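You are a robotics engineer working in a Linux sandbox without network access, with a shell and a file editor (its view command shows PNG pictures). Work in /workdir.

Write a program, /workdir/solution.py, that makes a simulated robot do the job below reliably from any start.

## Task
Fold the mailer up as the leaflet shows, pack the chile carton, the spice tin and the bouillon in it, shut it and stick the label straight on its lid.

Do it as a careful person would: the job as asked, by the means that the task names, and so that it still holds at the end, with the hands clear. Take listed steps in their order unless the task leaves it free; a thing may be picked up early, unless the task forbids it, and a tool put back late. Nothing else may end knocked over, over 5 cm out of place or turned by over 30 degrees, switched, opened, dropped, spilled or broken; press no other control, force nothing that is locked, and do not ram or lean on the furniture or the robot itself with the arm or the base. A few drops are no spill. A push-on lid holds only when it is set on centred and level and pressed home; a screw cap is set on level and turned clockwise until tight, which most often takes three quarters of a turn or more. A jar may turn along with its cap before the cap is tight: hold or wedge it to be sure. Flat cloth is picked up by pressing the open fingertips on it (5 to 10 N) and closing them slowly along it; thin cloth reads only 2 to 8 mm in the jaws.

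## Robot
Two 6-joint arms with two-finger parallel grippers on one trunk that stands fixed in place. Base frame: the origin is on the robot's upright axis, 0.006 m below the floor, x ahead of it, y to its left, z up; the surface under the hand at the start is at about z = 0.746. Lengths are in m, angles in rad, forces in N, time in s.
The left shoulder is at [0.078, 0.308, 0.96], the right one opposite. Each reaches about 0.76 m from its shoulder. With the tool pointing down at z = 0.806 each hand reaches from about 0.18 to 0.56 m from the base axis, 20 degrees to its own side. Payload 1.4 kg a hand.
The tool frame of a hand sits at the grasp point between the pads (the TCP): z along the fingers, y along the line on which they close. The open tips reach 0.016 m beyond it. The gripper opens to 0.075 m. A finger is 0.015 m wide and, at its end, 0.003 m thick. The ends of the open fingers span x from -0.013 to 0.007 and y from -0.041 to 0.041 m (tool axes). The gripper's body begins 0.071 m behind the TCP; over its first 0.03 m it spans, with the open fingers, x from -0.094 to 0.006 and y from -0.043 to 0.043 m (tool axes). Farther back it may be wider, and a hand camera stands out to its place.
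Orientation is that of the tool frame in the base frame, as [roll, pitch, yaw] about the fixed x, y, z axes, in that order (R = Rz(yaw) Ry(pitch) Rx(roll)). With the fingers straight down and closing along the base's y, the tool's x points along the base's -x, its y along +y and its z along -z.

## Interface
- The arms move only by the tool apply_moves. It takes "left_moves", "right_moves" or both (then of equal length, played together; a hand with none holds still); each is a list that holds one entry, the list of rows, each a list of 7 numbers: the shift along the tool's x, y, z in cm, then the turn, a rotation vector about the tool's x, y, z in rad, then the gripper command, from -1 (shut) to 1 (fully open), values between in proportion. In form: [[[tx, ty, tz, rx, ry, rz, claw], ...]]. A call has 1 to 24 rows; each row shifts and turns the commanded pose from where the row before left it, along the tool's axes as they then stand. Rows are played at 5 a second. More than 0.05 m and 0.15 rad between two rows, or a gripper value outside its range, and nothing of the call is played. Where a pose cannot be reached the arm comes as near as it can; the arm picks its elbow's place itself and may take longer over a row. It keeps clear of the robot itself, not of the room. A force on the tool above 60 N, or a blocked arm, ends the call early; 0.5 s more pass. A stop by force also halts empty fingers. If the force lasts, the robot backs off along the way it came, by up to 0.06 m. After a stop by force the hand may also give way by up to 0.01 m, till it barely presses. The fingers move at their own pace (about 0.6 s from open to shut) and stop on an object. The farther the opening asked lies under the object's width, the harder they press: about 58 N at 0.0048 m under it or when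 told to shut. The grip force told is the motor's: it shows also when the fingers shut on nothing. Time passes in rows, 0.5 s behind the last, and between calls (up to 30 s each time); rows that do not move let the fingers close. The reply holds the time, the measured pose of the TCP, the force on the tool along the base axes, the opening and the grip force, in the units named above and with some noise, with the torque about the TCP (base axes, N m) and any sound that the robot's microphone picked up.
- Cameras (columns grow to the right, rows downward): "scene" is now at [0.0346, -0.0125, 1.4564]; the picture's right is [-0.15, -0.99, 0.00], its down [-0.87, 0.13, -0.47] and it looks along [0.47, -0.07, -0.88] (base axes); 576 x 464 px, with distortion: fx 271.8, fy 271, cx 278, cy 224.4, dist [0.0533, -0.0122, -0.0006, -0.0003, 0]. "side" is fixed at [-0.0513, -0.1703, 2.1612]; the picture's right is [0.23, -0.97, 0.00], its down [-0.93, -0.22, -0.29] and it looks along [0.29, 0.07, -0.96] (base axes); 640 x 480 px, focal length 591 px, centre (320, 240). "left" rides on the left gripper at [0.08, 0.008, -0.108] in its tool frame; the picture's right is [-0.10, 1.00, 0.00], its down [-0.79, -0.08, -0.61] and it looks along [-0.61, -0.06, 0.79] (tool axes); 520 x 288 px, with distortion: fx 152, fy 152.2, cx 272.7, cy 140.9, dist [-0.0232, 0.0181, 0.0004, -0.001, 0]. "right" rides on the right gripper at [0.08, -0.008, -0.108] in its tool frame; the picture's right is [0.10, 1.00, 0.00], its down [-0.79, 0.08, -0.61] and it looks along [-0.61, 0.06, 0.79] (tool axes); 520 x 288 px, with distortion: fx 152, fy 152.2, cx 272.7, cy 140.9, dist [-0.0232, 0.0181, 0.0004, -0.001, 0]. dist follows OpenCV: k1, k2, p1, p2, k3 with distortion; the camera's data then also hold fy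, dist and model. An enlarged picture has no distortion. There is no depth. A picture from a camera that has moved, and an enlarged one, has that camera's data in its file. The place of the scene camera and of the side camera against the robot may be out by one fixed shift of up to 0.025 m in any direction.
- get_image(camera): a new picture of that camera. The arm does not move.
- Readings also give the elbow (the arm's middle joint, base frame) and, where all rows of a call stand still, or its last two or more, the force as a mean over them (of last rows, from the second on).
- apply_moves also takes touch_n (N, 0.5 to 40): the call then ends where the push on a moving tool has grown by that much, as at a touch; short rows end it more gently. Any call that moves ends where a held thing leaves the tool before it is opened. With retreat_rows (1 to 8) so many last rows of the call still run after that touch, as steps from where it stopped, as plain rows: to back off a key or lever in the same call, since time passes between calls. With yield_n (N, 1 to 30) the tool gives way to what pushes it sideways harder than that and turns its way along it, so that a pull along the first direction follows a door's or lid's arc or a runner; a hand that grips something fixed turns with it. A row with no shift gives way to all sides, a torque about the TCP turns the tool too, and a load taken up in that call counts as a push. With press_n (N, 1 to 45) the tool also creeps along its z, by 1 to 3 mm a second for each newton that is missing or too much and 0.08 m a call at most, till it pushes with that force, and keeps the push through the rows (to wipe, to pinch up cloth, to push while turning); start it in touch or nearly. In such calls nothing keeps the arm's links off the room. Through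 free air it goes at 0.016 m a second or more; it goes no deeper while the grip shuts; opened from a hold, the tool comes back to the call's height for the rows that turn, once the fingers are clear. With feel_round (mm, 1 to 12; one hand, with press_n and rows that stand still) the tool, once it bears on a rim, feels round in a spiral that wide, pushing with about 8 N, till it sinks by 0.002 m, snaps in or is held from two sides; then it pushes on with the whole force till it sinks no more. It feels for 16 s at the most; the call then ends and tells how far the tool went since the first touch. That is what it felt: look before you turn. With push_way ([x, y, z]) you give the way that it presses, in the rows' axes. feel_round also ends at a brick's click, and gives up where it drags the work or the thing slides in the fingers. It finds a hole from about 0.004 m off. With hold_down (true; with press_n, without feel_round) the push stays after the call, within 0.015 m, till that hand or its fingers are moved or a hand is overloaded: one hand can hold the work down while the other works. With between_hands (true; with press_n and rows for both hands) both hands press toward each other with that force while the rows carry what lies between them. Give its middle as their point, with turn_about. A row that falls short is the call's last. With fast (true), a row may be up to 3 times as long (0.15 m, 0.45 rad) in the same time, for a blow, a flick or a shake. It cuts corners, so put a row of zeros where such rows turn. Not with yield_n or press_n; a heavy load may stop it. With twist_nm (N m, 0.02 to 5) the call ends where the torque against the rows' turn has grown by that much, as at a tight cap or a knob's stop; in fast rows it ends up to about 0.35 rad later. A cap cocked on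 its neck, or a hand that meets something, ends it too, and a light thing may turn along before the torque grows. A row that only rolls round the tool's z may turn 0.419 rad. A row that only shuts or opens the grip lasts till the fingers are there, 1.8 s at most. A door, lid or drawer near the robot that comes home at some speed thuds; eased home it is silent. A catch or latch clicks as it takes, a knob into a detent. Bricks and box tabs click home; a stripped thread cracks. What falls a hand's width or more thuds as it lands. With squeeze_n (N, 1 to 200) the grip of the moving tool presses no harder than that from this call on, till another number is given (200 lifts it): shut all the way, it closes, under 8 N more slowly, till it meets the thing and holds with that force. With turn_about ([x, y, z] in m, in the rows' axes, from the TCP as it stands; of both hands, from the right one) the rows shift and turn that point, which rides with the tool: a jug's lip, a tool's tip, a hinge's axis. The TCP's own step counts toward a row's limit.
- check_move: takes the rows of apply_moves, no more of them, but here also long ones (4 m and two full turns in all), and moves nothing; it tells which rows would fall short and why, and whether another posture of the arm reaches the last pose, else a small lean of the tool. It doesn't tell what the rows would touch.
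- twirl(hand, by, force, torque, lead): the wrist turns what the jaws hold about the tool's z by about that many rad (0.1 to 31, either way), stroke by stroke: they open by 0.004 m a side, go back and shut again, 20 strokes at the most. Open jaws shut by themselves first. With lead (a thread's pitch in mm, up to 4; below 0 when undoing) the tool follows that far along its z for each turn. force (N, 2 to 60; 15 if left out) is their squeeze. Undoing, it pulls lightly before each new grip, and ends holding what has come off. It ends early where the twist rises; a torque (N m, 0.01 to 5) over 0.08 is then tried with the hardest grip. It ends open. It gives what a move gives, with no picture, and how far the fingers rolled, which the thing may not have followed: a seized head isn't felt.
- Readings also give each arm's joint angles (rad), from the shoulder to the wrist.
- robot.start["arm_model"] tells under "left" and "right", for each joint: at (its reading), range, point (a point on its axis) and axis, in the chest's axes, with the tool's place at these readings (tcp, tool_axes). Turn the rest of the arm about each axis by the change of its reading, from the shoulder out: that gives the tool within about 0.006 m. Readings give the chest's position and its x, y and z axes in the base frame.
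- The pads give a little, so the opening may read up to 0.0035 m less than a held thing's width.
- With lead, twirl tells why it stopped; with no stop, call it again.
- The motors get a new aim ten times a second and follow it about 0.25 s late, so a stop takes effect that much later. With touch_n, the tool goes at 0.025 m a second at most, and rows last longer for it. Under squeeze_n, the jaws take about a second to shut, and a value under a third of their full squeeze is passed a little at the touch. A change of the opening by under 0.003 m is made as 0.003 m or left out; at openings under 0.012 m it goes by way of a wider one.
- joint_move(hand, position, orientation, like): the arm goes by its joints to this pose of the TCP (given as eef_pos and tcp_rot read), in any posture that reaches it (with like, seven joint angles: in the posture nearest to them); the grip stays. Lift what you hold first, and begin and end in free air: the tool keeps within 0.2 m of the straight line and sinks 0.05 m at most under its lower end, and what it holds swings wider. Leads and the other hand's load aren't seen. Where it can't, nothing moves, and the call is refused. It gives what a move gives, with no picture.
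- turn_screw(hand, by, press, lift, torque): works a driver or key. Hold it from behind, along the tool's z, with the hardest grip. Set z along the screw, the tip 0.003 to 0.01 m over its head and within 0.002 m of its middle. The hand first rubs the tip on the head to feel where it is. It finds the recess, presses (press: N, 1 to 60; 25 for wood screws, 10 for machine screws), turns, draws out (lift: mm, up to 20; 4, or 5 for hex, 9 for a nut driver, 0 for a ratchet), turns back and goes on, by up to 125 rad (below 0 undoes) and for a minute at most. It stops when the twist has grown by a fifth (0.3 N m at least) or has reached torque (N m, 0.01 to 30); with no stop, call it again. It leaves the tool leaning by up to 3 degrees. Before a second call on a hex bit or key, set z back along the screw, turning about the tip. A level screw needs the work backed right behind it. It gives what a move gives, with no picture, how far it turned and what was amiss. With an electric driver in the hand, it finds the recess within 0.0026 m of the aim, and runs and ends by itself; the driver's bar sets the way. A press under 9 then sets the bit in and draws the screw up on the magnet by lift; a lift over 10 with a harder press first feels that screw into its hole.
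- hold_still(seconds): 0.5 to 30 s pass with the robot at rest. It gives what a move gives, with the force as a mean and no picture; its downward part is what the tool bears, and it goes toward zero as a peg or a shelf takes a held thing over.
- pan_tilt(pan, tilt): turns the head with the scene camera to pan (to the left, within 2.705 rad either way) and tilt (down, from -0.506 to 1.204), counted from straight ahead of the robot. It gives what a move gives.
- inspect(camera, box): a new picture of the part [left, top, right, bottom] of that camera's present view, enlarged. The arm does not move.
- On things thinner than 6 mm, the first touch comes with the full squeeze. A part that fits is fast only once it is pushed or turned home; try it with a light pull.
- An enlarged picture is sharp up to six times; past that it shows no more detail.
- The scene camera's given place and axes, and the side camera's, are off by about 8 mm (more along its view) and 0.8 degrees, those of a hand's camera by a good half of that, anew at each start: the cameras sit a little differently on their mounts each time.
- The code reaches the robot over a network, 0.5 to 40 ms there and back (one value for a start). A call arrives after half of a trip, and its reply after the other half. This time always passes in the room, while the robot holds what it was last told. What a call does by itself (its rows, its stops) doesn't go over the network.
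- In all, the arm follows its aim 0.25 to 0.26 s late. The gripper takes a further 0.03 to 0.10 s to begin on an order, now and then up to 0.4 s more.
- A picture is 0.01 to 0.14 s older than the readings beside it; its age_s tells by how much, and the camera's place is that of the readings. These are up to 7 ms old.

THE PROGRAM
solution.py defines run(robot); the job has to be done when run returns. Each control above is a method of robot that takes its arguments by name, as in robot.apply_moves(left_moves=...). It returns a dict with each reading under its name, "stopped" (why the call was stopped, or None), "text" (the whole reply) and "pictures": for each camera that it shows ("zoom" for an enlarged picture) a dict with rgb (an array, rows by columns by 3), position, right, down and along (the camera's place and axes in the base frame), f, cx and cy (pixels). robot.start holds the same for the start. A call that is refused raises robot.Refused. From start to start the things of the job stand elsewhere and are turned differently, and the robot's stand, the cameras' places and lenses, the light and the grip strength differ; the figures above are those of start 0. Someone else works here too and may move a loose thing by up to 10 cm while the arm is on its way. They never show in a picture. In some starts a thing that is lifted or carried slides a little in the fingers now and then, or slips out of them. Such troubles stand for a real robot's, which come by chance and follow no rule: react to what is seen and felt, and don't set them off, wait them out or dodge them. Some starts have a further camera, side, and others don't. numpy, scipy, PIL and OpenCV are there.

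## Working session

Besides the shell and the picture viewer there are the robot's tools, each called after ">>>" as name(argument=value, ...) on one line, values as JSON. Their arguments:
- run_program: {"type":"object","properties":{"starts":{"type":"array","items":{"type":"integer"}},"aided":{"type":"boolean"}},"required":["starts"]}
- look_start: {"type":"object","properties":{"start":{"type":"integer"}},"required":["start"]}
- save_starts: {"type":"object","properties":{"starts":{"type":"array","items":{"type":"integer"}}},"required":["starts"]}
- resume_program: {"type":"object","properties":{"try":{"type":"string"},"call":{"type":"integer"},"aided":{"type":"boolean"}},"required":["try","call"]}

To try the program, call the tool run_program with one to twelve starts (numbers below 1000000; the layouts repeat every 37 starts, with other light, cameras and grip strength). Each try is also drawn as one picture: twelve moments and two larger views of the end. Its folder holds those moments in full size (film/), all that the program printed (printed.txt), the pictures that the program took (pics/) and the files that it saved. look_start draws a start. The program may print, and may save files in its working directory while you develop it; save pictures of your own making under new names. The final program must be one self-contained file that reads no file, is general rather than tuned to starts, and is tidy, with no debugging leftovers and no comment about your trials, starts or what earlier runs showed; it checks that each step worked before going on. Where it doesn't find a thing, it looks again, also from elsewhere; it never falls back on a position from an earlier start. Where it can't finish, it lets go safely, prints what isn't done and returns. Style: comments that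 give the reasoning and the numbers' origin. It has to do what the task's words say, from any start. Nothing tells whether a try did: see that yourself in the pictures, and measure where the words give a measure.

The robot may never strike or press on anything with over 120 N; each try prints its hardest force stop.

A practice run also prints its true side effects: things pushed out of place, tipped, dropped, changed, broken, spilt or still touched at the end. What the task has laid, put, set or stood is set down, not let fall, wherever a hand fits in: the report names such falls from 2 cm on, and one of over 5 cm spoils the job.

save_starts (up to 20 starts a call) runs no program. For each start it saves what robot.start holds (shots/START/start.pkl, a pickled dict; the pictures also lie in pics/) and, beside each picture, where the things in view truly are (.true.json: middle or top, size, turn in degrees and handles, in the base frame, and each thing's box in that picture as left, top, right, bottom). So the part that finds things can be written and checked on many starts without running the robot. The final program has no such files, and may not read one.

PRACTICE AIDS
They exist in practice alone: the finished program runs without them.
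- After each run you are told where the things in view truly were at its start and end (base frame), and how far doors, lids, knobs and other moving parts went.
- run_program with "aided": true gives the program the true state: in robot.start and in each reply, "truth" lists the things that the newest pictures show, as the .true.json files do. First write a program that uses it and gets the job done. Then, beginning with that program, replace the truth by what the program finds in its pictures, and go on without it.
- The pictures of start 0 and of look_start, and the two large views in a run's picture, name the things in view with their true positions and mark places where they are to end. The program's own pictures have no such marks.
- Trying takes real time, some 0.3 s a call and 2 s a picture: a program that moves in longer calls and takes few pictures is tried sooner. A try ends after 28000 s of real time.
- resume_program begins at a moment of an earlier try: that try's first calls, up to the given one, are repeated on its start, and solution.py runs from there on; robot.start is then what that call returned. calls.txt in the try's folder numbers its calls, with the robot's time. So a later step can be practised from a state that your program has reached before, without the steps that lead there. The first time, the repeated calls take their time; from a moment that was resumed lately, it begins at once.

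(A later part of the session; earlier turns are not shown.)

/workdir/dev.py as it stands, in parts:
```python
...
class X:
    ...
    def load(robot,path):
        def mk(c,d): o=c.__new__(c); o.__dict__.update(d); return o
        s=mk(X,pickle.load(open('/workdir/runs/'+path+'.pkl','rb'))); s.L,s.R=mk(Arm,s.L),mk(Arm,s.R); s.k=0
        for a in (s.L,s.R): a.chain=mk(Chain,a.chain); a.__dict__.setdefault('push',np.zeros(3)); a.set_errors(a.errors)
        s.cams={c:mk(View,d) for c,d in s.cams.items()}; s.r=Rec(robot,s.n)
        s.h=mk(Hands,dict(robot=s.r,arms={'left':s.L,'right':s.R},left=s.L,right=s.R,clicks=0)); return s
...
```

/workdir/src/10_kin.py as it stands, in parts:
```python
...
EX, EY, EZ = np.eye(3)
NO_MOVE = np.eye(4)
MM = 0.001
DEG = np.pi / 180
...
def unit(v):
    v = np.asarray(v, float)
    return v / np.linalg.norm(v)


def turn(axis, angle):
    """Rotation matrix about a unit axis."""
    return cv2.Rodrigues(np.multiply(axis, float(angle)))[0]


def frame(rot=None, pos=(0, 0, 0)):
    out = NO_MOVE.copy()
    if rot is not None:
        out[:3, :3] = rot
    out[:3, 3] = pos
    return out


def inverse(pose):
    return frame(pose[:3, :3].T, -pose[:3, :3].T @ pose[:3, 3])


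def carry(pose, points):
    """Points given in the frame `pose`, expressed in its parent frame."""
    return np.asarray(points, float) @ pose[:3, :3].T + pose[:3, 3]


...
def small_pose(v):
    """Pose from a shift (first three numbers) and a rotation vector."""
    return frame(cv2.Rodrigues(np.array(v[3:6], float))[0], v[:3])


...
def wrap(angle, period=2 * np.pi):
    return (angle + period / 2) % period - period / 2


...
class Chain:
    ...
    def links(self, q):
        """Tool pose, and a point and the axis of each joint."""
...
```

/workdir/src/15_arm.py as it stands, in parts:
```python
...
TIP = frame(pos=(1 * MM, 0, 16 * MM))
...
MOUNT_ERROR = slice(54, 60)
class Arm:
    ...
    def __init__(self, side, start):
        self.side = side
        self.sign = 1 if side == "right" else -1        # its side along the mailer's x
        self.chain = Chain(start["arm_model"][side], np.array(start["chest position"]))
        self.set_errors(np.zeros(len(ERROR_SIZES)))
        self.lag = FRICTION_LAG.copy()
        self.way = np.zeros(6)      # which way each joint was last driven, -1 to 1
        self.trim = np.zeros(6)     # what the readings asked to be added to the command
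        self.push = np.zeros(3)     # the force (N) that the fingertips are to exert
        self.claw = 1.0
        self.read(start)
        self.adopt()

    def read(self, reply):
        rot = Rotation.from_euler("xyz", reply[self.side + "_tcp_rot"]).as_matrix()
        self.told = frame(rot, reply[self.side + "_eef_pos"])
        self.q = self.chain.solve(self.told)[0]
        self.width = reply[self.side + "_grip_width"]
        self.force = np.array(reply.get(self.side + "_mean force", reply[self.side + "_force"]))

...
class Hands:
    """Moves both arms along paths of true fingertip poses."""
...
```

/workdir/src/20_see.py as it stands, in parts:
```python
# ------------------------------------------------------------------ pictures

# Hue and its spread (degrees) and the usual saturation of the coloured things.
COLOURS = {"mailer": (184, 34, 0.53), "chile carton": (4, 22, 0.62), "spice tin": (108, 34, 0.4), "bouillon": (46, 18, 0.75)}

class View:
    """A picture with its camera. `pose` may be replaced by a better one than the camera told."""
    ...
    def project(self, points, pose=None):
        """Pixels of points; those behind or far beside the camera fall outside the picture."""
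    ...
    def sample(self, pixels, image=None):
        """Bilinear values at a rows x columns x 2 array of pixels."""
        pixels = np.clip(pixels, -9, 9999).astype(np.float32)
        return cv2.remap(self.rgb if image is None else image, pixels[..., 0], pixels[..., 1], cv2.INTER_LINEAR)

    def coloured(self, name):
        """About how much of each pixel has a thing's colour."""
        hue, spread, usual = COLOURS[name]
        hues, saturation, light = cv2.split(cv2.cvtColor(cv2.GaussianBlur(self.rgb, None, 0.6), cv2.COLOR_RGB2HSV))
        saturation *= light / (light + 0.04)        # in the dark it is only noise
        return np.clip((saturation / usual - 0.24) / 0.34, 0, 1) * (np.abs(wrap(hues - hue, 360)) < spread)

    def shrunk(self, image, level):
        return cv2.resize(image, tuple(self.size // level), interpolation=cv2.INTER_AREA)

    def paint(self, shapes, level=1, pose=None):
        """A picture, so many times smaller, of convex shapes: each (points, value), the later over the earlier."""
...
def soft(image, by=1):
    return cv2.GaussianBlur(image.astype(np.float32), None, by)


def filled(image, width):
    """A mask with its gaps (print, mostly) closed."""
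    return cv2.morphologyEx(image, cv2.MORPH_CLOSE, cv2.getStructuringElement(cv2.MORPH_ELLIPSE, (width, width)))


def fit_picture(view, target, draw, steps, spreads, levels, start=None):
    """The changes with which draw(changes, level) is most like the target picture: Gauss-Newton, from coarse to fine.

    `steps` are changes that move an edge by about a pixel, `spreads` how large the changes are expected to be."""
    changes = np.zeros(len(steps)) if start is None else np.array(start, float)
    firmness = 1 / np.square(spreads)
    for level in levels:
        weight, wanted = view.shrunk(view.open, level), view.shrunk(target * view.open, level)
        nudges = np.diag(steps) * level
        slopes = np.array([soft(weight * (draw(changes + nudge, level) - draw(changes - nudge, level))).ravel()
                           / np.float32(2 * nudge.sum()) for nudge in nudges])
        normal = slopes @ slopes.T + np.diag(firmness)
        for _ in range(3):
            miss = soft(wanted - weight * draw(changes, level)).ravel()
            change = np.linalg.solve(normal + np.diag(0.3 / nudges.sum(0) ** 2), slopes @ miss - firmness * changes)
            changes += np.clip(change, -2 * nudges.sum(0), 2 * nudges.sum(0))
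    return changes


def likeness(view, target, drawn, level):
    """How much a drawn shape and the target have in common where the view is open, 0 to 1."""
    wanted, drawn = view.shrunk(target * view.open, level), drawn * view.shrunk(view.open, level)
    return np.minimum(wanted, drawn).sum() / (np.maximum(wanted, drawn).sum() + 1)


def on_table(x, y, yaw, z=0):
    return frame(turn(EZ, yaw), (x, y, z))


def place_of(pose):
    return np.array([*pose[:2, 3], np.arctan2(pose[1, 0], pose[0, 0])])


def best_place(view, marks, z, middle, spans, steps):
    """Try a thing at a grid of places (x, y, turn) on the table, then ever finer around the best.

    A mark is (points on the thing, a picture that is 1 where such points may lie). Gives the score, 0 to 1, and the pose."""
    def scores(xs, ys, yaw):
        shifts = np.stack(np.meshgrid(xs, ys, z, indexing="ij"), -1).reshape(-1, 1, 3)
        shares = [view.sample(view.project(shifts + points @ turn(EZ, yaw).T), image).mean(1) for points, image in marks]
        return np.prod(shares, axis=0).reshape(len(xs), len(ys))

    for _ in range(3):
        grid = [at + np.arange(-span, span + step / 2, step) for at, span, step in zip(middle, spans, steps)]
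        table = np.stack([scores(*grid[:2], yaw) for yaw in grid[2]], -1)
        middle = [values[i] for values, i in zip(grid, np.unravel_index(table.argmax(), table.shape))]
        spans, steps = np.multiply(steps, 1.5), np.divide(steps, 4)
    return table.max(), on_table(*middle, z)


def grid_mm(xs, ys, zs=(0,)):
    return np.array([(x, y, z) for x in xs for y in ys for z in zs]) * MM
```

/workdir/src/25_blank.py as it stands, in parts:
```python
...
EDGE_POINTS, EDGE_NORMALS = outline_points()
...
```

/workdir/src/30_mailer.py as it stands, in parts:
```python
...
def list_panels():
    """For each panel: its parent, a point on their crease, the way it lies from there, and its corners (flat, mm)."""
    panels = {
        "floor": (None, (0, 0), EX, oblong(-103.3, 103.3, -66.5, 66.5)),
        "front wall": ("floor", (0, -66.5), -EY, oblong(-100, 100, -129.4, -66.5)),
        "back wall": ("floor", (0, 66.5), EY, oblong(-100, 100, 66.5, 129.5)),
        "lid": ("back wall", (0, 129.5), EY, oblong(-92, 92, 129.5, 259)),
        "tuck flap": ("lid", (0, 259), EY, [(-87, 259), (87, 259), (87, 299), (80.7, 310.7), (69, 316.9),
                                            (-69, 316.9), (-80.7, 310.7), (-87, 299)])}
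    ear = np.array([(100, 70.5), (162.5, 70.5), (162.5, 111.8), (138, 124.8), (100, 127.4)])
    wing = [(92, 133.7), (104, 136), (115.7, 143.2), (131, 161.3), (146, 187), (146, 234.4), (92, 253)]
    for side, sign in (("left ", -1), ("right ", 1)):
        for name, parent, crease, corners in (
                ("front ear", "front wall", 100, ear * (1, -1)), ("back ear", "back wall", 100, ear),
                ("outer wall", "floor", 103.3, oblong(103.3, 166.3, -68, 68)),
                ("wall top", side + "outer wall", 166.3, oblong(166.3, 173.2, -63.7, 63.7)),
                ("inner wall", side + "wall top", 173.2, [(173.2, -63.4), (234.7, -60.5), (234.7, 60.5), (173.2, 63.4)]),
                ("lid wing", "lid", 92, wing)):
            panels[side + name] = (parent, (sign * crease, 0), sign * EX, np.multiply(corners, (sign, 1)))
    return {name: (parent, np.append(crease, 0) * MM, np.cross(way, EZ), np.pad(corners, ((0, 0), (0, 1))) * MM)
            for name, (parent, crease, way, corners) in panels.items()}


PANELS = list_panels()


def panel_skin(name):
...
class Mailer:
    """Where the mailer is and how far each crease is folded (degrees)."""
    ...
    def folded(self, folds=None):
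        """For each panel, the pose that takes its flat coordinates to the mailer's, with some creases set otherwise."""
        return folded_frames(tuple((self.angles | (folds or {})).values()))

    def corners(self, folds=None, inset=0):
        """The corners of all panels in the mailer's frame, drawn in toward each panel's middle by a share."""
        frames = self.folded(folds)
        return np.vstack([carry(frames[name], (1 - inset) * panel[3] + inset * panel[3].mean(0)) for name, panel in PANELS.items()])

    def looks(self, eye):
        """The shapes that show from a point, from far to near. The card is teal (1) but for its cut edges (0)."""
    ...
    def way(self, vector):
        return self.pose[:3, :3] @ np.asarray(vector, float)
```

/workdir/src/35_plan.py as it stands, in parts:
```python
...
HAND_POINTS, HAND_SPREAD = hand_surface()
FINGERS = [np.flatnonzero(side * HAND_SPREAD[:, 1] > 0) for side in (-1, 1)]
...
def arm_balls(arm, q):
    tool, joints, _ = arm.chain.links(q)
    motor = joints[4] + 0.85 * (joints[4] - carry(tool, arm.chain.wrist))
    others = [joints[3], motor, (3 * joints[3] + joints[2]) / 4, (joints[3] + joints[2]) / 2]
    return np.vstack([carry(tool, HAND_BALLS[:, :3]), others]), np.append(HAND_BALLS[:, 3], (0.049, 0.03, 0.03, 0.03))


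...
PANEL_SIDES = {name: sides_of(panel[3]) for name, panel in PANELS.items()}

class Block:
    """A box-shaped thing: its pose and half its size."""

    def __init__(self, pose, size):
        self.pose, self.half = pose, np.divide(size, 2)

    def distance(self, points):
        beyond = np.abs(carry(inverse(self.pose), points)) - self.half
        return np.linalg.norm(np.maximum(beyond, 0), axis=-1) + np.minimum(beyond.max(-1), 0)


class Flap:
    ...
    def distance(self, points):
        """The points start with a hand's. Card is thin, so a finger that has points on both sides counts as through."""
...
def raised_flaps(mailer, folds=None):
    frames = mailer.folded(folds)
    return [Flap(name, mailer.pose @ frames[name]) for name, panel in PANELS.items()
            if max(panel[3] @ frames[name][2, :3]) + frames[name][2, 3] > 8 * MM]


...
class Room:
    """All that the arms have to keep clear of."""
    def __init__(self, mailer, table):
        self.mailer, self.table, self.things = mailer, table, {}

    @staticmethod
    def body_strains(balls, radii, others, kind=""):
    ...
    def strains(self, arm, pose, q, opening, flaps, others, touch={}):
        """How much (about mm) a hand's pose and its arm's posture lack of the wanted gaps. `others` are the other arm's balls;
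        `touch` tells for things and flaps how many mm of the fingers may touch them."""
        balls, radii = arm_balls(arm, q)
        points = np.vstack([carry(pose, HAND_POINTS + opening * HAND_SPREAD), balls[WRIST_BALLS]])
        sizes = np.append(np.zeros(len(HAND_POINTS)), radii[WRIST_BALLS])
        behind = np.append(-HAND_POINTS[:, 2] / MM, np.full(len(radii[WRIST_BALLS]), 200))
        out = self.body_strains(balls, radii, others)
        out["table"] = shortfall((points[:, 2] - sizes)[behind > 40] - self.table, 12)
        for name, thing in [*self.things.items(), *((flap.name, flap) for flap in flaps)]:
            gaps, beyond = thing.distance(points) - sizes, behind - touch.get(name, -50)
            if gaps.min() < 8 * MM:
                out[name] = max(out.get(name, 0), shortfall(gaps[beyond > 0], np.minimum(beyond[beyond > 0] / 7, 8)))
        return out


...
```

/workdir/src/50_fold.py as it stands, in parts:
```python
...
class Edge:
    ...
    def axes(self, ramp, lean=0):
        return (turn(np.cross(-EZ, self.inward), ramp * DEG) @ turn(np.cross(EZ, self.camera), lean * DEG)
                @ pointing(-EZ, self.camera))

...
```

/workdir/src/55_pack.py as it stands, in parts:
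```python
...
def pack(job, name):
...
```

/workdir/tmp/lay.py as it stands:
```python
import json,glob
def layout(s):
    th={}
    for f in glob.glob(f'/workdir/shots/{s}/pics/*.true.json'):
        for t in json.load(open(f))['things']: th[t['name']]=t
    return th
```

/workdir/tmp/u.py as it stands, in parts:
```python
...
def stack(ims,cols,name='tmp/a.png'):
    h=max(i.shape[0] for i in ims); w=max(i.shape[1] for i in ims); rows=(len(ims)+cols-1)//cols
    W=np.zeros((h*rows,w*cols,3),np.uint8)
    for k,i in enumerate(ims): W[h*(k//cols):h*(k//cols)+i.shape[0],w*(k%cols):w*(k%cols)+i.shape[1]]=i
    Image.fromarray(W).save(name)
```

View /workdir/tmp/a.png

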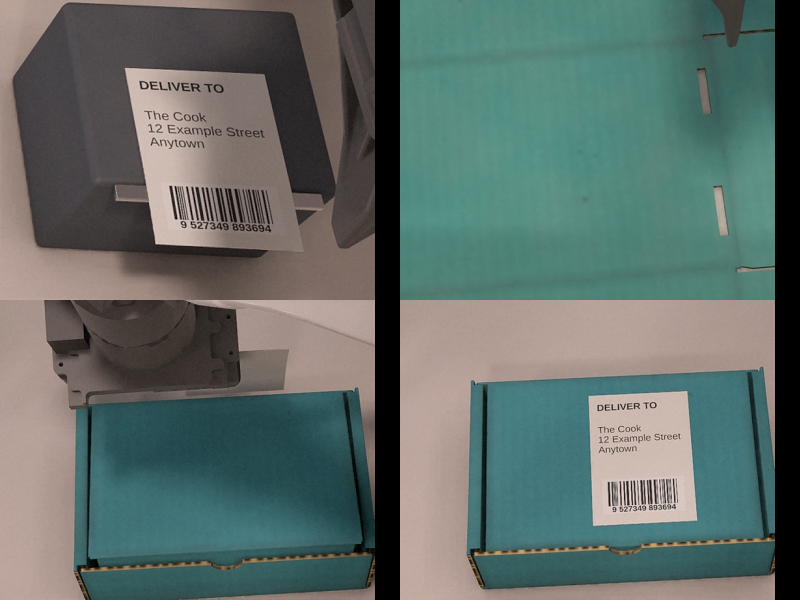

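```bash
cd /workdir && cat > src/40_eyes.py <<'E'
# ------------------------------------------------------------ finding things

PACKS = {"chile carton": (0.095, 0.052, 0.018), "spice tin": (0.075, 0.048, 0.017), "bouillon": (0.07, 0.046, 0.016)}
# The label is 70 x 100 mm. It lies on the dark feeder, and its front 24 mm stick out over the peeling edge.
FEEDER_SIZE = (0.12, 0.118, 0.075)
LABEL_ON_FEEDER = frame(pos=(0, -0.033, 0.0375))
LABEL_CORNERS = grid_mm((-35, 35), (-50, 50))
# The leaflet is an A3 board that leans back by 30 degrees, with two rows of five teal drawings.
LEAFLET_FACE = frame(turn(EX, 60 * DEG))
# The middle and half the extent (x, y, turn) of all the places where a thing may be.
ANYWHERE = (0.48, 0, 0), (0.36, 0.7, np.pi)

BALL = np.array([unit(way) for way in grid_mm(*[(-1, 0, 1)] * 3) if way.any()])


def allowing(view, mask):
    """A mask as a mark's picture: what is hidden may or may not fit."""
    return soft(view.open * mask + (1 - view.open) * 0.5)


def paleness(view):
    return np.clip((view.rgb.min(-1) - 0.3) / 0.2, 0, 1)


def seek_leaflet(view, table):
    columns = np.arange(-160, 161, 80)
    drawings = carry(LEAFLET_FACE, grid_mm([*(columns - 14), *(columns + 14)], (55, 75, 182, 202)))
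    paper = carry(LEAFLET_FACE, grid_mm(range(-200, 201, 40), (14, 148, 255)))
    marks = [(drawings, allowing(view, view.coloured("mailer") > 0)), (paper, allowing(view, paleness(view)))]
    score, foot = best_place(view, marks, table, (0.7, -0.3, -90 * DEG), (0.3, 0.5, 45 * DEG), (0.015, 0.015, 5 * DEG))
    return score, Block(foot @ LEAFLET_FACE @ frame(pos=(0, 0.15, -0.04)), (0.43, 0.31, 0.1))


def seek_feeder(view, table):
    label = carry(LABEL_ON_FEEDER, grid_mm((-26, 0, 26), (-8, 16, 40)))
    around = carry(LABEL_ON_FEEDER, np.vstack([grid_mm((-47, 47), (-5, 25, 55)), grid_mm((-40, 0, 40), (62, 78))]))
    marks = [(label, allowing(view, paleness(view))), (around, allowing(view, (1 - paleness(view)) * (1 - view.coloured("mailer"))))]
    score, pose = best_place(view, marks, table + FEEDER_SIZE[2] / 2, *ANYWHERE, (0.015, 0.015, 15 * DEG))
    return score, Block(pose, FEEDER_SIZE)


def seek_pack(view, table, name, size, around=ANYWHERE):
    half, colour = np.divide(size, 2), filled(view.coloured(name), 5)
    top = grid_mm((-750, -250, 250, 750), (-600, 0, 600), (1000,)) * half
    beside = np.vstack([grid_mm((-1, 1), (0,)), grid_mm((-0.6, 0.6), (-1, 1))]) / MM * (half + 0.02)
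    marks = [(top, allowing(view, colour)), (beside, allowing(view, 1 - colour))]
    score, pose = best_place(view, marks, table + half[2], around[0], (*around[1][:2], np.pi / 2), (0.015, 0.015, 30 * DEG))
    return score, Block(pose, size)


def seek_mailer(view, mailer, around):
    marks = [(np.vstack([mailer.corners(inset=0.15), mailer.corners(inset=0.7)[::2]]), allowing(view, view.coloured("mailer")))]
    return best_place(view, marks, mailer.pose[2, 3], *around, (0.03, 0.03, 12 * DEG))


def fit_shape(view, target, pose, corners, free=(0, 1, 5)):
    """Fit a convex shape's pose to a picture of it; `free` tells which of small_pose's numbers may change.
    Gives the likeness and the pose."""
    def posed(changes):
        return pose @ small_pose(np.eye(6)[:, free] @ changes)

    def draw(changes, level):
        return view.paint([(carry(posed(changes), corners), 1)], level)

    pixel = np.linalg.norm(view.pose[:3, 3] - pose[:3, 3]) / view.focal[0]
    steps, spreads = np.repeat([[pixel, pixel / np.abs(corners).max()], [0.02, 0.3]], 3, axis=1)[:, free]
    levels = np.clip(np.array([6, 6, 3, 1.5, 0.7]) * MM / pixel, 1, 24).astype(int)
    changes = fit_picture(view, target, draw, steps, spreads, levels)
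    return likeness(view, target, draw(changes, 2), 2), posed(changes)


def fit_pack(view, name, pack, free=(0, 1, 5)):
    pixel = np.linalg.norm(view.pose[:3, 3] - pack.pose[:3, 3]) / view.focal[0]
    near = view.paint([(pack.corners(0.025), 1)])
    return fit_shape(view, near * filled(view.coloured(name), int(0.012 / pixel) | 1), pack.pose, CUBE * pack.half, free)


def fit_feeder(view, feeder):
    """Only the label's part that lies on the feeder's dark top is used."""
    top = carry(feeder.pose @ LABEL_ON_FEEDER, grid_mm((-50, 50), (-12, 72)))
    view.open = view.open * view.paint([(top, 1)])
    light = soft(view.rgb.min(-1))
    dark, pale = np.percentile(light[view.open > 0.5], (20, 80)) if view.open.max() > 0.5 else (0, 1)
    pixel = np.linalg.norm(view.pose[:3, 3] - feeder.pose[:3, 3]) / view.focal[0]
    target = filled(np.clip(3 * (light - dark) / (pale - dark + 1e-3) - 1, 0, 1), int(0.008 / pixel) | 1)
    match, label = fit_shape(view, target, feeder.pose @ LABEL_ON_FEEDER, LABEL_CORNERS)
    return match * (pale > 1.6 * dark), label @ inverse(LABEL_ON_FEEDER)


def fit_mailer(view, mailer, creases, unsure):
    """Fit the mailer's place and some creases to a picture. `unsure` creases are first tried over their whole range.
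    Gives the likeness and a new Mailer."""
    target, eye = view.coloured("mailer"), view.pose[:3, 3]

    def changed(changes):
        angles = dict(mailer.angles)
        for name, change in zip(creases, changes[3:]):
            # The two creases of a wall's top are only 7 mm apart, and share one angle.
            for part in {name, name.replace("inner wall", "wall top")}:
                angles[part] += change
        return Mailer(mailer.pose @ on_table(*changes[:3]), angles)

    def draw(changes, level):
        return view.paint(changed(changes).looks(eye), level)

    def misfit(changes):
        return np.sum(soft(wanted - weight * draw(changes, 3)) ** 2)

    pixel = np.linalg.norm(eye - mailer.pose[:3, 3]) / view.focal[0]
    steps = pixel / np.array([1, 1, 0.2] + [DEG * LEVERS.get(name, 0.07) for name in creases])
    spreads = np.array([0.005, 0.005, 0.03] + [2] * len(creases))
    weight, wanted = view.shrunk(view.open, 3), view.shrunk(target * view.open, 3)
    changes = fit_picture(view, target, draw, steps, spreads, (12, 6))
    for name in unsure:
        index = 3 + creases.index(name)
        tried = np.tile(changes, (55, 1))
        tried[:-1, index] = np.linspace(-40 if "ear" in name else -5, 115, 54) - mailer.angles[name]
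        changes = min(tried, key=misfit)
    changes = fit_picture(view, target, draw, steps, spreads, (6, 3, 2)[not unsure:], changes)
    return likeness(view, target, draw(changes, 3), 3), changed(changes)


class Eyes:
    """Takes pictures, with the cameras' errors taken out and with what is in the way marked."""

    def __init__(self, hands, room):
        self.hands, self.room = hands, room
        self.fix = NO_MOVE      # takes the scene camera's told pose to its true one
        self.whole = None       # its last whole picture

    def scene(self, points=None, wanted=()):
        """The head's picture, or an enlarged one of the part with some points."""
        if points is None:
            view = self.whole = View(self.hands.robot.get_image(camera="scene")["pictures"]["scene"])
        else:
            pixels = self.whole.project(points)
            box = np.clip([pixels.min(0), pixels.max(0)], [(0, 0), (20, 20)], [self.whole.size - 20, self.whole.size])
            view = View(self.hands.robot.inspect(camera="scene", box=box.astype(int).ravel().tolist())["pictures"]["zoom"])
        view.pose = self.fix @ view.told
        return self.hide(view, wanted)

    def hand(self, arm, wanted=()):
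        view = View(self.hands.robot.get_image(camera=arm.side)["pictures"][arm.side])
        arm.mount = inverse(arm.told @ TIP) @ view.told
        view.pose = arm.pose @ arm.mount @ small_pose(arm.errors[MOUNT_ERROR])
        return self.hide(view, wanted, arm)

    def hide(self, view, wanted, own=None):
        """Mark what the robot covers, and all things but the wanted ones."""
        shapes = [thing.corners(5 * MM + self.room.slack / 3) for name, thing in self.room.things.items() if name not in wanted]
        if own is None:
            shapes += [grid_mm((0, 168), (y, y + 150), (920,)) for y in range(-450, 450, 150)]
        for arm in self.hands.arms.values():
            points = carry(arm.pose, HAND_POINTS + arm.width * HAND_SPREAD)
            parts = [(points[finger], 2 * MM if arm is own else 5 * MM) for finger in FINGERS]
            if arm is not own:
                (balls, radii), joints = arm_balls(arm, arm.q + arm.offsets), arm.chain.links(arm.q + arm.offsets)[1]
                parts += [(points[FINGERS[1][-1] + 1:], 8 * MM), (balls[7:12], radii[7:12, None, None] + 0.012),
                          (joints[2:4], 0.055), (joints[1:3], 0.055)]
            shapes += [(middles[:, None] + BALL * (size + (arm is not own) * self.room.slack / 3)).reshape(-1, 3) for middles, size in parts]
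        view.open = 1 - view.paint([(shape, 1) for shape in shapes])
        return view


E
python3 - <<'E'
import re
def sub(f,a,b,n=1):
    s=open(f).read(); assert a in s,(f,a); open(f,'w').write(s.replace(a,b) if n==0 else s.replace(a,b,n))
sub('src/15_arm.py','''        self.claw = 1.0
        self.read(start)
''','''        self.claw = 1.0
        self.mount = None           # its camera's told pose in the hand's frame
        self.read(start)
''')
sub('src/35_plan.py','''class Block:''','''CUBE = grid_mm(*[(-1000, 1000)] * 3)


class Block:''')
sub('src/35_plan.py','''np.divide(size, 2)

''','''np.divide(size, 2)

    def corners(self, wider=0):
        return carry(self.pose, CUBE * (self.half + wider))

''')
sub('src/35_plan.py','''mailer, table, {}
''','''mailer, table, {}
        self.slack = 0.025      # how much farther to keep from things as long as the arms' errors are unknown
''')
sub('src/35_plan.py','thing.distance(points) - sizes,','thing.distance(points) - sizes - self.slack,')
sub('src/30_mailer.py','''PANELS = list_panels()
''','''PANELS = list_panels()
LEVERS = {"back wall": 0.25, "lid": 0.19}     # how far the card reaches from a crease, where that is much over 0.07 m
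''')
# fit_picture: the prior is about the start
sub('src/20_see.py','''    changes = np.zeros(len(steps)) if start is None else np.array(start, float)
    firmness''','''    start = np.zeros(len(steps)) if start is None else start
    changes, firmness''')
sub('src/20_see.py','firmness = 1 / np.square(spreads)','firmness = start.copy(), 1 / np.square(spreads)')
sub('src/20_see.py','firmness * changes)','firmness * (changes - start))')
E
cat > tmp/ed.py <<'E'
def sub(f,a,b,n=1):
    f='/workdir/'+f if '/' in f or f.startswith('dev') else __import__('glob').glob('/workdir/src/'+f+'*')[0]
    s=open(f).read(); assert a in s,(f,a); open(f,'w').write(s.replace(a,b) if n==0 else s.replace(a,b,n))
E
cat > tmp/t1.py <<'E'
import glob,os,pickle,time
os.chdir('/workdir')
exec(''.join(open(f).read() for f in sorted(glob.glob('src/[0-4]*.py')))); exec(open('tmp/lay.py').read())
LF=pickle.load(open('tmp/leaflets.pkl','rb'))
class R:
    def __init__(s,n): s.start=pickle.load(open(f'shots/{n}/start.pkl','rb'))
    def get_image(s,camera): return s.start
for n in range(37):
    r=R(n); h=Hands(r); L=layout(n); m=Mailer(on_table(0,0,0,.742)); room=Room(m,.74); e=Eyes(h,room); t=time.time(); v=e.scene(); out=[]
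    def err(name,sc,T,per):
        if name not in L: return f'{name[:2]} ? {sc:.2f}'
        d=np.linalg.norm(T[:2,3]-L[name]['centre'][:2])*1000; a=abs(wrap(place_of(T)[2]/DEG-L[name]['yaw'],per))
        vis=v.sample(v.project(np.array([[L[name]['centre']]])),v.open)[0,0]
        return f"{name[:2]} {sc:.2f}"+(f" BAD{d:.0f}/{a:.0f}{'' if vis>.5 else 'hid'}" if d>45 or a>14 else '')
    sc,T=seek_mailer(v,m,ANYWHERE); out.append(err('mailer',sc,T,360))
    sc,b=seek_leaflet(v,.74); out.append(f'lf {sc:.2f}'); T=LF[n][0] if isinstance(LF[n],tuple) else LF[n]
    d=np.linalg.norm(b.pose[:3,3]-(T@LEAFLET_FACE@frame(pos=(0,.15,-.04)))[:3,3])*1000
    if d>45: out.append(f'BAD{d:.0f}')
    if sc>.5: room.things['leaflet']=b; v=e.scene()
    sc,b=seek_feeder(v,.74); out.append(err('label feeder',sc,b.pose,360))
    for k in PACKS: sc,b=seek_pack(v,.74,k,PACKS[k]); out.append(err(k,sc,b.pose,180))
    print(n,*out,f'{time.time()-t:.0f}s',flush=True)
E
python3 tmp/t1.py 2>&1 | head -50
```

```text
0 ma 0.88 BAD75/95 lf 0.43 BAD535 la 0.82 BAD874/107hid ch 1.00 sp 1.00 bo 0.45 BAD998/81hid 1s
1 ma 0.79 BAD132/100 lf 0.35 BAD552 la ? 0.63 ch 0.40 BAD623/51hid sp 0.79 bo 0.40 BAD143/11hid 1s
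2 ma 0.78 BAD124/136 lf 0.36 BAD496 la ? 0.71 ch 0.70 sp 0.52 BAD16/86hid bo 0.68 1s
3 ma 0.89 lf 0.36 BAD331 la 0.83 BAD927/74hid ch 1.00 sp 1.00 bo 0.72 BAD40/72 1s
4 ma 0.83 BAD104/115 lf 0.42 BAD421 la 0.65 BAD1045/18 ch 0.43 BAD644/75hid sp 0.45 BAD614/25hid bo 1.00 2s
5 ma 0.71 BAD139/151 lf 0.36 BAD375 la ? 0.74 ch 0.79 sp 0.42 BAD404/71hid bo 0.52 1s
6 ma 0.83 BAD96/116 lf 0.67 la 0.90 BAD53/178 ch 0.99 sp 0.99 bo 0.99 1s
7 ma 0.71 BAD81/113 lf 0.42 la 0.77 BAD367/7hid ch 0.92 sp 0.84 bo 1.00 1s
8 ma 0.85 BAD106/101 lf 0.33 BAD275 la ? 0.67 ch 0.40 BAD162/46hid sp 0.40 BAD481/82hid bo 0.91 BAD21/14 1s
9 ma 0.75 lf 0.35 BAD624 la ? 0.67 ch 0.67 sp 0.40 BAD195/24hid bo 0.83 1s
10 ma 0.83 BAD117/135 lf 0.34 BAD316 la ? 0.77 ch 0.47 BAD17/50hid sp 0.40 BAD349/58hid bo 0.56 1s
11 ma 0.77 BAD183/130 lf 0.33 BAD363 la ? 0.50 ch 0.41 BAD639/59hid sp 0.73 bo 0.41 BAD235/53hid 1s
12 ma 0.75 BAD150/128 lf 0.42 la ? 0.69 ch 0.65 sp 0.60 bo 0.84 1s
13 ma 0.70 BAD119/117 lf 0.36 BAD460 la ? 0.67 ch 0.71 BAD19/30 sp 0.41 BAD510/85hid bo 0.46 BAD14/75hid 1s
14 ma 0.73 lf 0.33 BAD302 la ? 0.73 ch 0.75 BAD679/6hid sp 1.00 bo 0.82 1s
15 ma 0.76 BAD80/129 lf 0.35 BAD506 la ? 0.63 ch 0.41 BAD192/60hid sp 0.61 BAD9/45hid bo 0.64 BAD39/84hid 1s
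16 ma 0.80 BAD119/79 lf 0.37 BAD86 la ? 0.61 ch 0.40 BAD128/77hid sp 0.40 BAD248/40hid bo 0.51 BAD14/67hid 1s
17 ma 0.89 BAD113/116 lf 0.47 BAD491 la 0.66 BAD897/107hid ch 0.97 BAD28/24 sp 0.99 bo 0.45 BAD1142/6 1s
18 ma 0.84 BAD151/133 lf 0.40 BAD503 la ? 0.80 ch 0.99 sp 0.99 bo 0.42 BAD1022/7hid 1s
19 ma 0.79 lf 0.35 BAD518 la ? 0.67 ch 0.99 sp 1.00 bo 0.57 BAD6/21 1s
20 ma 0.85 BAD106/116 lf 0.53 la 0.94 ch 0.44 BAD926/36hid sp 0.45 BAD945/71hid bo 1.00 1s
21 ma 0.92 lf 0.48 BAD549 la ? 0.67 ch 1.00 sp 1.00 bo 0.61 BAD19/47 1s
22 ma 0.73 lf 0.39 BAD511 la ? 0.72 ch 0.42 BAD115/7hid sp 0.92 bo 0.43 BAD448/48hid 1s
23 ma 0.82 BAD121/104 lf 0.34 BAD524 la ? 0.69 ch 0.40 BAD222/47hid sp 0.77 bo 0.98 1s
24 ma 0.84 BAD122/102 lf 0.40 BAD403 la ? 0.72 ch 0.41 BAD496/87hid sp 0.93 bo 0.72 1s
25 ma 0.84 BAD89/130 lf 0.81 la ? 0.98 ch 0.43 BAD46/61hid sp 0.99 bo 1.00 1s
26 ma 0.81 BAD102/127 lf 0.36 BAD501 la ? 0.85 ch 0.40 BAD580/64hid sp 1.00 bo 0.92 1s
27 ma 0.78 BAD144/107 lf 0.33 BAD195 la ? 0.68 ch 0.53 sp 0.91 bo 1.00 1s
28 ma 0.74 lf 0.35 la ? 0.63 ch 1.00 sp 0.78 bo 0.91 BAD5/16 1s
29 ma 0.93 lf 0.72 la 0.80 ch 0.45 BAD903/34hid sp 0.45 BAD1014/9hid bo 1.00 1s
30 ma 0.73 BAD106/96 lf 0.34 la ? 0.74 ch 0.42 BAD481/81hid sp 0.42 BAD643/55hid bo 0.98 BAD23/16 1s
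31 ma 0.84 BAD97/102 lf 0.40 BAD331 la ? 0.65 ch 0.55 BAD14/30hid sp 0.40 BAD551/76hid bo 0.66 1s
32 ma 0.80 BAD183/153 lf 0.32 BAD357 la ? 0.67 ch 0.39 BAD374/62hid sp 0.91 bo 0.82 1s
33 ma 0.74 BAD161/100 lf 0.33 BAD306 la ? 0.72 ch 0.42 BAD260/66hid sp 0.70 bo 1.00 1s
34 ma 0.78 lf 0.32 BAD434 la ? 0.69 ch 0.64 BAD25/85 sp 0.92 bo 0.93 1s
35 ma 0.79 BAD101/131 lf 0.48 la 0.99 ch 0.40 BAD285/62hid sp 0.40 BAD118/76hid bo 0.99 1s
36 ma 0.83 BAD81/100 lf 0.36 BAD493 la ? 0.69 ch 0.81 sp 0.73 bo 0.64 1s
```

```bash
cd /workdir && cat > tmp/t2.py <<'E'
src=open('/workdir/tmp/t1.py').read().split('for n in range(37)')[0]; exec(src)
ims=[]
for n in (6,17):
    r=R(n); h=Hands(r); m=Mailer(on_table(0,0,0,.742)); room=Room(m,.74); e=Eyes(h,room); v=e.scene()
    a=np.clip(v.rgb,0,1).copy(); a[...,2]=np.maximum(a[...,2],.7*(1-v.open)); b=np.dstack([paleness(v),v.coloured('mailer'),1-v.open])
    ims.append(np.hstack([a,b]))
cv2.imwrite('tmp/a.png',cv2.resize(np.vstack(ims)[...,::-1]*255,None,fx=.8,fy=.8,interpolation=cv2.INTER_AREA))
E
python3 tmp/t2.py
```

```text
[ WARN:0@0.383] global loadsave.cpp:1063 imwrite_ Unsupported depth image for selected encoder is fallbacked to CV_8U.
```

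View /workdir/tmp/a.png

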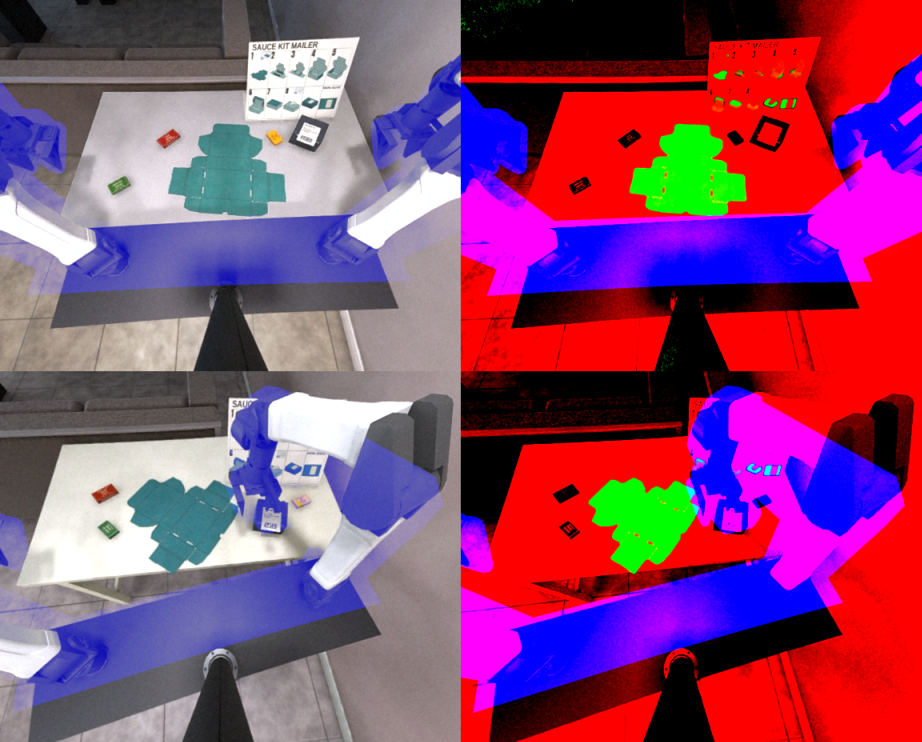

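```bash
cd /workdir && python3 - <<'E'
exec(open('tmp/ed.py').read())
sub('20','''    for _ in range(3):
        grid = [at + np.arange(-span, span + step / 2, step) for at, span, step in zip(middle, spans, steps)]
        table = np.stack([scores(*grid[:2], yaw) for yaw in grid[2]], -1)
        middle = [values[i] for values, i in zip(grid, np.unravel_index(table.argmax(), table.shape))]
        spans, steps = np.multiply(steps, 1.5), np.divide(steps, 4)
    return table.max(), on_table(*middle, z)
''','''    def best_for_each_turn(middle, spans, steps):
        xs, ys, yaws = (at + np.arange(-span, span + step / 2, step) for at, span, step in zip(middle, spans, steps))
        return [best_at(xs, ys, yaw) for yaw in yaws]

    places, steps = best_for_each_turn(middle, spans, steps), np.array(steps)
    for keep in (12, 2):
        places = [max(best_for_each_turn(place, steps, steps / 3)) for _, place in sorted(places)[-keep:]]
        steps = steps / 3
    score, place = max(places)
    return score, on_table(*place, z)
''')
sub('20','def scores(xs, ys, yaw):','def best_at(xs, ys, yaw):')
sub('20','''        return np.prod(shares, axis=0).reshape(len(xs), len(ys))
''','''        scores = np.prod(shares, axis=0)
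        return scores.max(), (*shifts[scores.argmax(), 0, :2], yaw)
''')
sub('20','then ever finer around the best.','then ever finer around the best few.')
sub('40','allowing(view, view.coloured("mailer") > 0))','allowing(view, view.rgb[..., 1:].min(-1) > 1.1 * view.rgb[..., 0] + 0.02))')
sub('40','*ANYWHERE, (0.015, 0.015, 15 * DEG))','*FACING_THE_ROBOT, (0.015, 0.015, 15 * DEG))')
sub('40','''
BALL =''','''FACING_THE_ROBOT = (0.48, 0, -90 * DEG), (0.36, 0.7, 75 * DEG)

BALL =''')
sub('40','(0.03, 0.03, 12 * DEG)','(0.025, 0.025, 10 * DEG)')
sub('40','''joints = arm_balls(arm, arm.q + arm.offsets), arm.chain.links(arm.q + arm.offsets)[1]
''','''(_, joints, axes) = arm_balls(arm, arm.q + arm.offsets), arm.chain.links(arm.q + arm.offsets)
                crook = joints[2] + 0.07 * unit(np.cross(joints[3] - joints[2], axes[2]))       # the forearm is L-shaped
''')
sub('40','(joints[2:4], 0.055), (joints[1:3], 0.055)]','(np.array([crook, joints[3]]), 0.04), (np.array([crook, *joints[1:3]]), 0.045)]')
E
python3 tmp/t1.py 2>&1 | sed 's/[a-z][a-z] [01].[0-9]* BAD[0-9/]*hid//g; s/[a-z][a-z] \(0.[89].\|1.00\) \([a-z0-9]\)/\2/g' | cut -c1-100 | head -50; python3 tmp/t2.py
```

```text
0 lf 0.43 BAD511  sp 1.00  1s
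1 ma 0.79 BAD133/100 lf 0.37 BAD449 la ? 0.67 ch 0.46 sp 0.78  1s
2 ma 0.78 BAD123/136 lf 0.36 BAD496 la ? 0.99 ch 0.70 sp 0.55 bo 0.68 2s
3 lf 0.36 BAD330  sp 1.00 bo 0.81 BAD40/25 1s
4 ma 0.83 BAD105/115 lf 0.42 BAD422 la 0.68 BAD701/89 ch 0.49 BAD42/76 sp 0.50 1s
5 ma 0.71 BAD140/151 lf 0.35 BAD349 la ? 0.74 ch 0.79  bo 0.52 1s
6 ma 0.83 BAD73/127 lf 0.66 la 0.81 BAD906/36 sp 0.99 1s
7 ma 0.71 BAD82/113 lf 0.38  sp 0.97 1s
8 ma 0.84 BAD160/143 lf 0.33 BAD290 la ? 0.67   1s
9 ma 0.75 lf 0.35 BAD623 la ? 0.68 ch 0.67  1s
10 lf 0.34 BAD515 la ? 0.89   bo 0.66 1s
11 ma 0.77 BAD155/123 lf 0.33 BAD363 la ? 0.53  sp 0.73  1s
12 ma 0.75 BAD150/127 lf 0.34 la ? 0.69 ch 0.80 BAD20/28 sp 0.60 1s
13 ma 0.70 BAD119/117 lf 0.36 BAD460 la ? 0.67 ch 0.83  bo 0.71 1s
14 ma 0.73 lf 0.32 BAD306 la ? 0.73  bo 0.82 2s
15 ma 0.76 BAD80/129 lf 0.35 BAD509 la ? 0.99  sp 0.66  1s
16 ma 0.80 BAD121/79 lf 0.36 BAD72 la ? 0.56   2s
17 lf 0.47 BAD492  ch 0.97 BAD25/22 bo 0.80 2s
18 ma 0.83 BAD149/133 lf 0.40 BAD501 la ? 0.81 sp 0.99  2s
19 ma 0.80 BAD131/123 lf 0.35 BAD483 la ? 0.67 sp 1.00 bo 0.56 BAD7/21 2s
20 lf 0.49 BAD493 la 0.94   2s
21 lf 0.48 BAD549 la ? 0.66 sp 1.00 bo 0.73 BAD22/43 1s
22 ma 0.73 lf 0.39 BAD511 la ? 0.72  sp 0.92  1s
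23 ma 0.82 BAD122/104 lf 0.34 BAD523 la ? 0.85  sp 0.76 2s
24 ma 0.84 BAD127/108 lf 0.39 BAD404 la ? 0.94  bo 0.72 1s
25 lf 0.72 la ? 0.98  bo 1.00 1s
26 lf 0.36 BAD501 la ? 0.92  bo 0.92 1s
27 ma 0.78 BAD144/107 lf 0.33 BAD314 la ? 0.69 ch 0.53 bo 1.00 2s
28 ma 0.74 lf 0.35 la ? 0.69 sp 0.78 bo 0.91 BAD4/16 1s
29 lf 0.69 la 0.80  sp 0.46 BAD29/82 2s
30 ma 0.76 lf 0.34 BAD402 la ? 0.67 ch 0.52 sp 0.45 BAD31/68 2s
31 ma 0.84 BAD99/102 lf 0.41 BAD331 la ? 0.99   bo 0.72 1s
32 ma 0.80 BAD166/144 lf 0.32 BAD310 la ? 0.67  bo 0.82 1s
33 ma 0.73 BAD162/100 lf 0.33 BAD308 la ? 0.73 ch 0.65 BAD10/20 sp 0.76 1s
34 ma 0.78 lf 0.32 BAD434 la ? 0.84 ch 0.75 BAD7/14 bo 0.93 1s
35 ma 0.79 BAD127/132 lf 0.39 la 0.99   1s
36 ma 0.84 BAD82/85 lf 0.35 BAD491 la ? 0.69 sp 0.73 bo 0.64 1s[ WARN:0@0.333] global loadsave.cpp:1063 imwrite_ Unsupported depth image for selected encoder is fallbacked to CV_8U.
```

```bash
cd /workdir && cat > tmp/t2.py <<'E'
src=open('/workdir/tmp/t1.py').read().split('for n in range(37)')[0]; exec(src)
n=6; r=R(n); h=Hands(r); m=Mailer(on_table(0,0,0,.742)); room=Room(m,.74); e=Eyes(h,room); v=e.scene(); L=layout(n)['mailer']
T=on_table(*L['centre'][:2],L['yaw']*DEG,L['centre'][2]); im=allowing(v,v.coloured('mailer')); print(L)
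print(np.round(v.sample(v.project(carry(T,m.corners(inset=.15)))[None],im),1))
sc,T2=seek_mailer(v,m,(place_of(T),(.05,.05,.3))); print(sc,place_of(T2))
sc,b=seek_feeder(v,.74); print(sc,place_of(b.pose))
E
python3 tmp/t2.py
```

```text
{'name': 'mailer', 'centre': [0.342, -0.028, 0.736], 'size': [0.206, 0.133, 0.003], 'yaw': -97.0, 'tilt': 0, 'foot_top_z': [0.735, 0.738], 'box': [-73, 55, 89, 128]}
[[1.  1.  1.  1.  0.1 0.5 1.  1.  1.  1.  1.  1.  1.  1.  1.  1.  1.  1.
  1.  1.  0.9 0.9 1.  1.  1.  0.2 0.  0.  0.1 0.9 0.5 0.4 0.8 1.  1.  0.5
  1.  1.  0.7 0.6 1.  1.  0.7 0.1 0.4 1.  0.8 0.3 0.2 0.2 0.2 0.5 1.  1.
  1.  0.4 0.5 0.5 1.  0.9 0.8 1.  1.  0.9 0.8 1.  1.  0.6 0.3 1.  1.  0.2
  0.1 1.  1.  0.9 0.2 0.1 0.2 0.2 0.7 1. ]]
0.8329337 [ 0.34755556 -0.03077778 -1.68268862]
0.9567666 [ 0.55666667 -0.38833333 -2.0943951 ]
```

```bash
cd /workdir && python3 - <<'E'
exec(open('tmp/ed.py').read())
sub('40','''    marks = [(np.vstack([mailer.corners(inset=0.15), mailer.corners(inset=0.7)[::2]]), allowing(view, view.coloured("mailer")))]
''','''    teal = view.coloured("mailer")
    marks = [(mailer.corners(inset=0.4), allowing(view, teal))]
    if not raised_flaps(mailer):
        marks.append(((EDGE_POINTS + 0.02 * EDGE_NORMALS)[::8], allowing(view, 1 - teal)))
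''')
sub('40','(1 - view.open) * 0.5','(1 - view.open) * 0.4')
E
python3 tmp/t1.py 2>&1 | awk '{print $1,$3,($4~/BAD/?$4:"")}' | tr '\n' ';'
```

```text
0 0.77 BAD152/119;1 0.51 BAD208/64;2 0.58 BAD157/122;3 0.69 BAD175/119;4 0.77 ;5 0.44 ;6 0.80 ;7 0.56 ;8 0.53 BAD156/43;9 0.44 BAD95/135;10 0.63 ;11 0.63 ;12 0.51 ;13 0.48 BAD151/112;14 0.54 ;15 0.53 BAD57/145;16 0.56 BAD230/135;17 0.79 ;18 0.69 BAD153/134;19 0.58 BAD146/137;20 0.83 ;21 0.76 BAD135/117;22 0.48 BAD96/113;23 0.50 BAD220/62;24 0.59 ;25 0.79 ;26 0.62 ;27 0.50 ;28 0.56 ;29 0.71 ;30 0.64 ;31 0.66 ;32 0.48 ;33 0.47 BAD148/133;34 0.49 BAD52/146;35 0.63 BAD145/85;36 0.51 BAD81/108;
```

```bash
cd /workdir && python3 - <<'E'
exec(open('tmp/ed.py').read())
s=open('src/40_eyes.py').read(); a=s.index('    teal = view.coloured("mailer")\n    marks'); b=s.index('    return best_place(view, marks, mailer.pose')
s=s[:a]+'''    dots, frames = grid_mm(range(-228, 235, 24), range(-120, 317, 24)), mailer.folded()
    on_card = [carry(frames[name], dots[np.all(dots[:, :2] @ normals.T < offsets, axis=1)]) for name, (normals, offsets) in PANEL_SIDES.items()]
    marks = [(np.vstack(on_card), allowing(view, view.coloured("mailer")))]
'''+s[b:]
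open('src/40_eyes.py','w').write(s)
sub('40','(1 - view.open) * 0.4','(1 - view.open) * 0.45')
sub('30','''    def corners(self, folds=None, inset=0):
        """The corners of all panels in the mailer's frame, drawn in toward each panel's middle by a share."""
        frames = self.folded(folds)
        return np.vstack([carry(frames[name], (1 - inset) * panel[3] + inset * panel[3].mean(0)) for name, panel in PANELS.items()])
''','''    def corners(self):
        return np.vstack([carry(self.pose @ self.folded()[name], panel[3]) for name, panel in PANELS.items()])
''')
E
python3 tmp/t1.py 2>&1 | awk '{print $1,$3,($4~/BAD/?$4:""),$NF}' | tr '\n' ';'
```

```text
0 0.97  2s;1 0.78  4s;2 0.80  3s;3 0.92  3s;4 0.87  2s;5 0.71  3s;6 0.94  3s;7 0.72  4s;8 0.89  5s;9 0.73  3s;10 0.87  3s;11 0.77  3s;12 0.74  3s;13 0.69  3s;14 0.73  3s;15 0.77  2s;16 0.83  3s;17 0.98  2s;18 0.90  2s;19 0.81  2s;20 0.95  2s;21 0.95  3s;22 0.73  2s;23 0.83  2s;24 0.89  3s;25 0.94  3s;26 0.88  2s;27 0.77  2s;28 0.75  2s;29 0.95  2s;30 0.75  3s;31 0.90  2s;32 0.82  3s;33 0.72  3s;34 0.78  2s;35 0.84  3s;36 0.87  2s;
```

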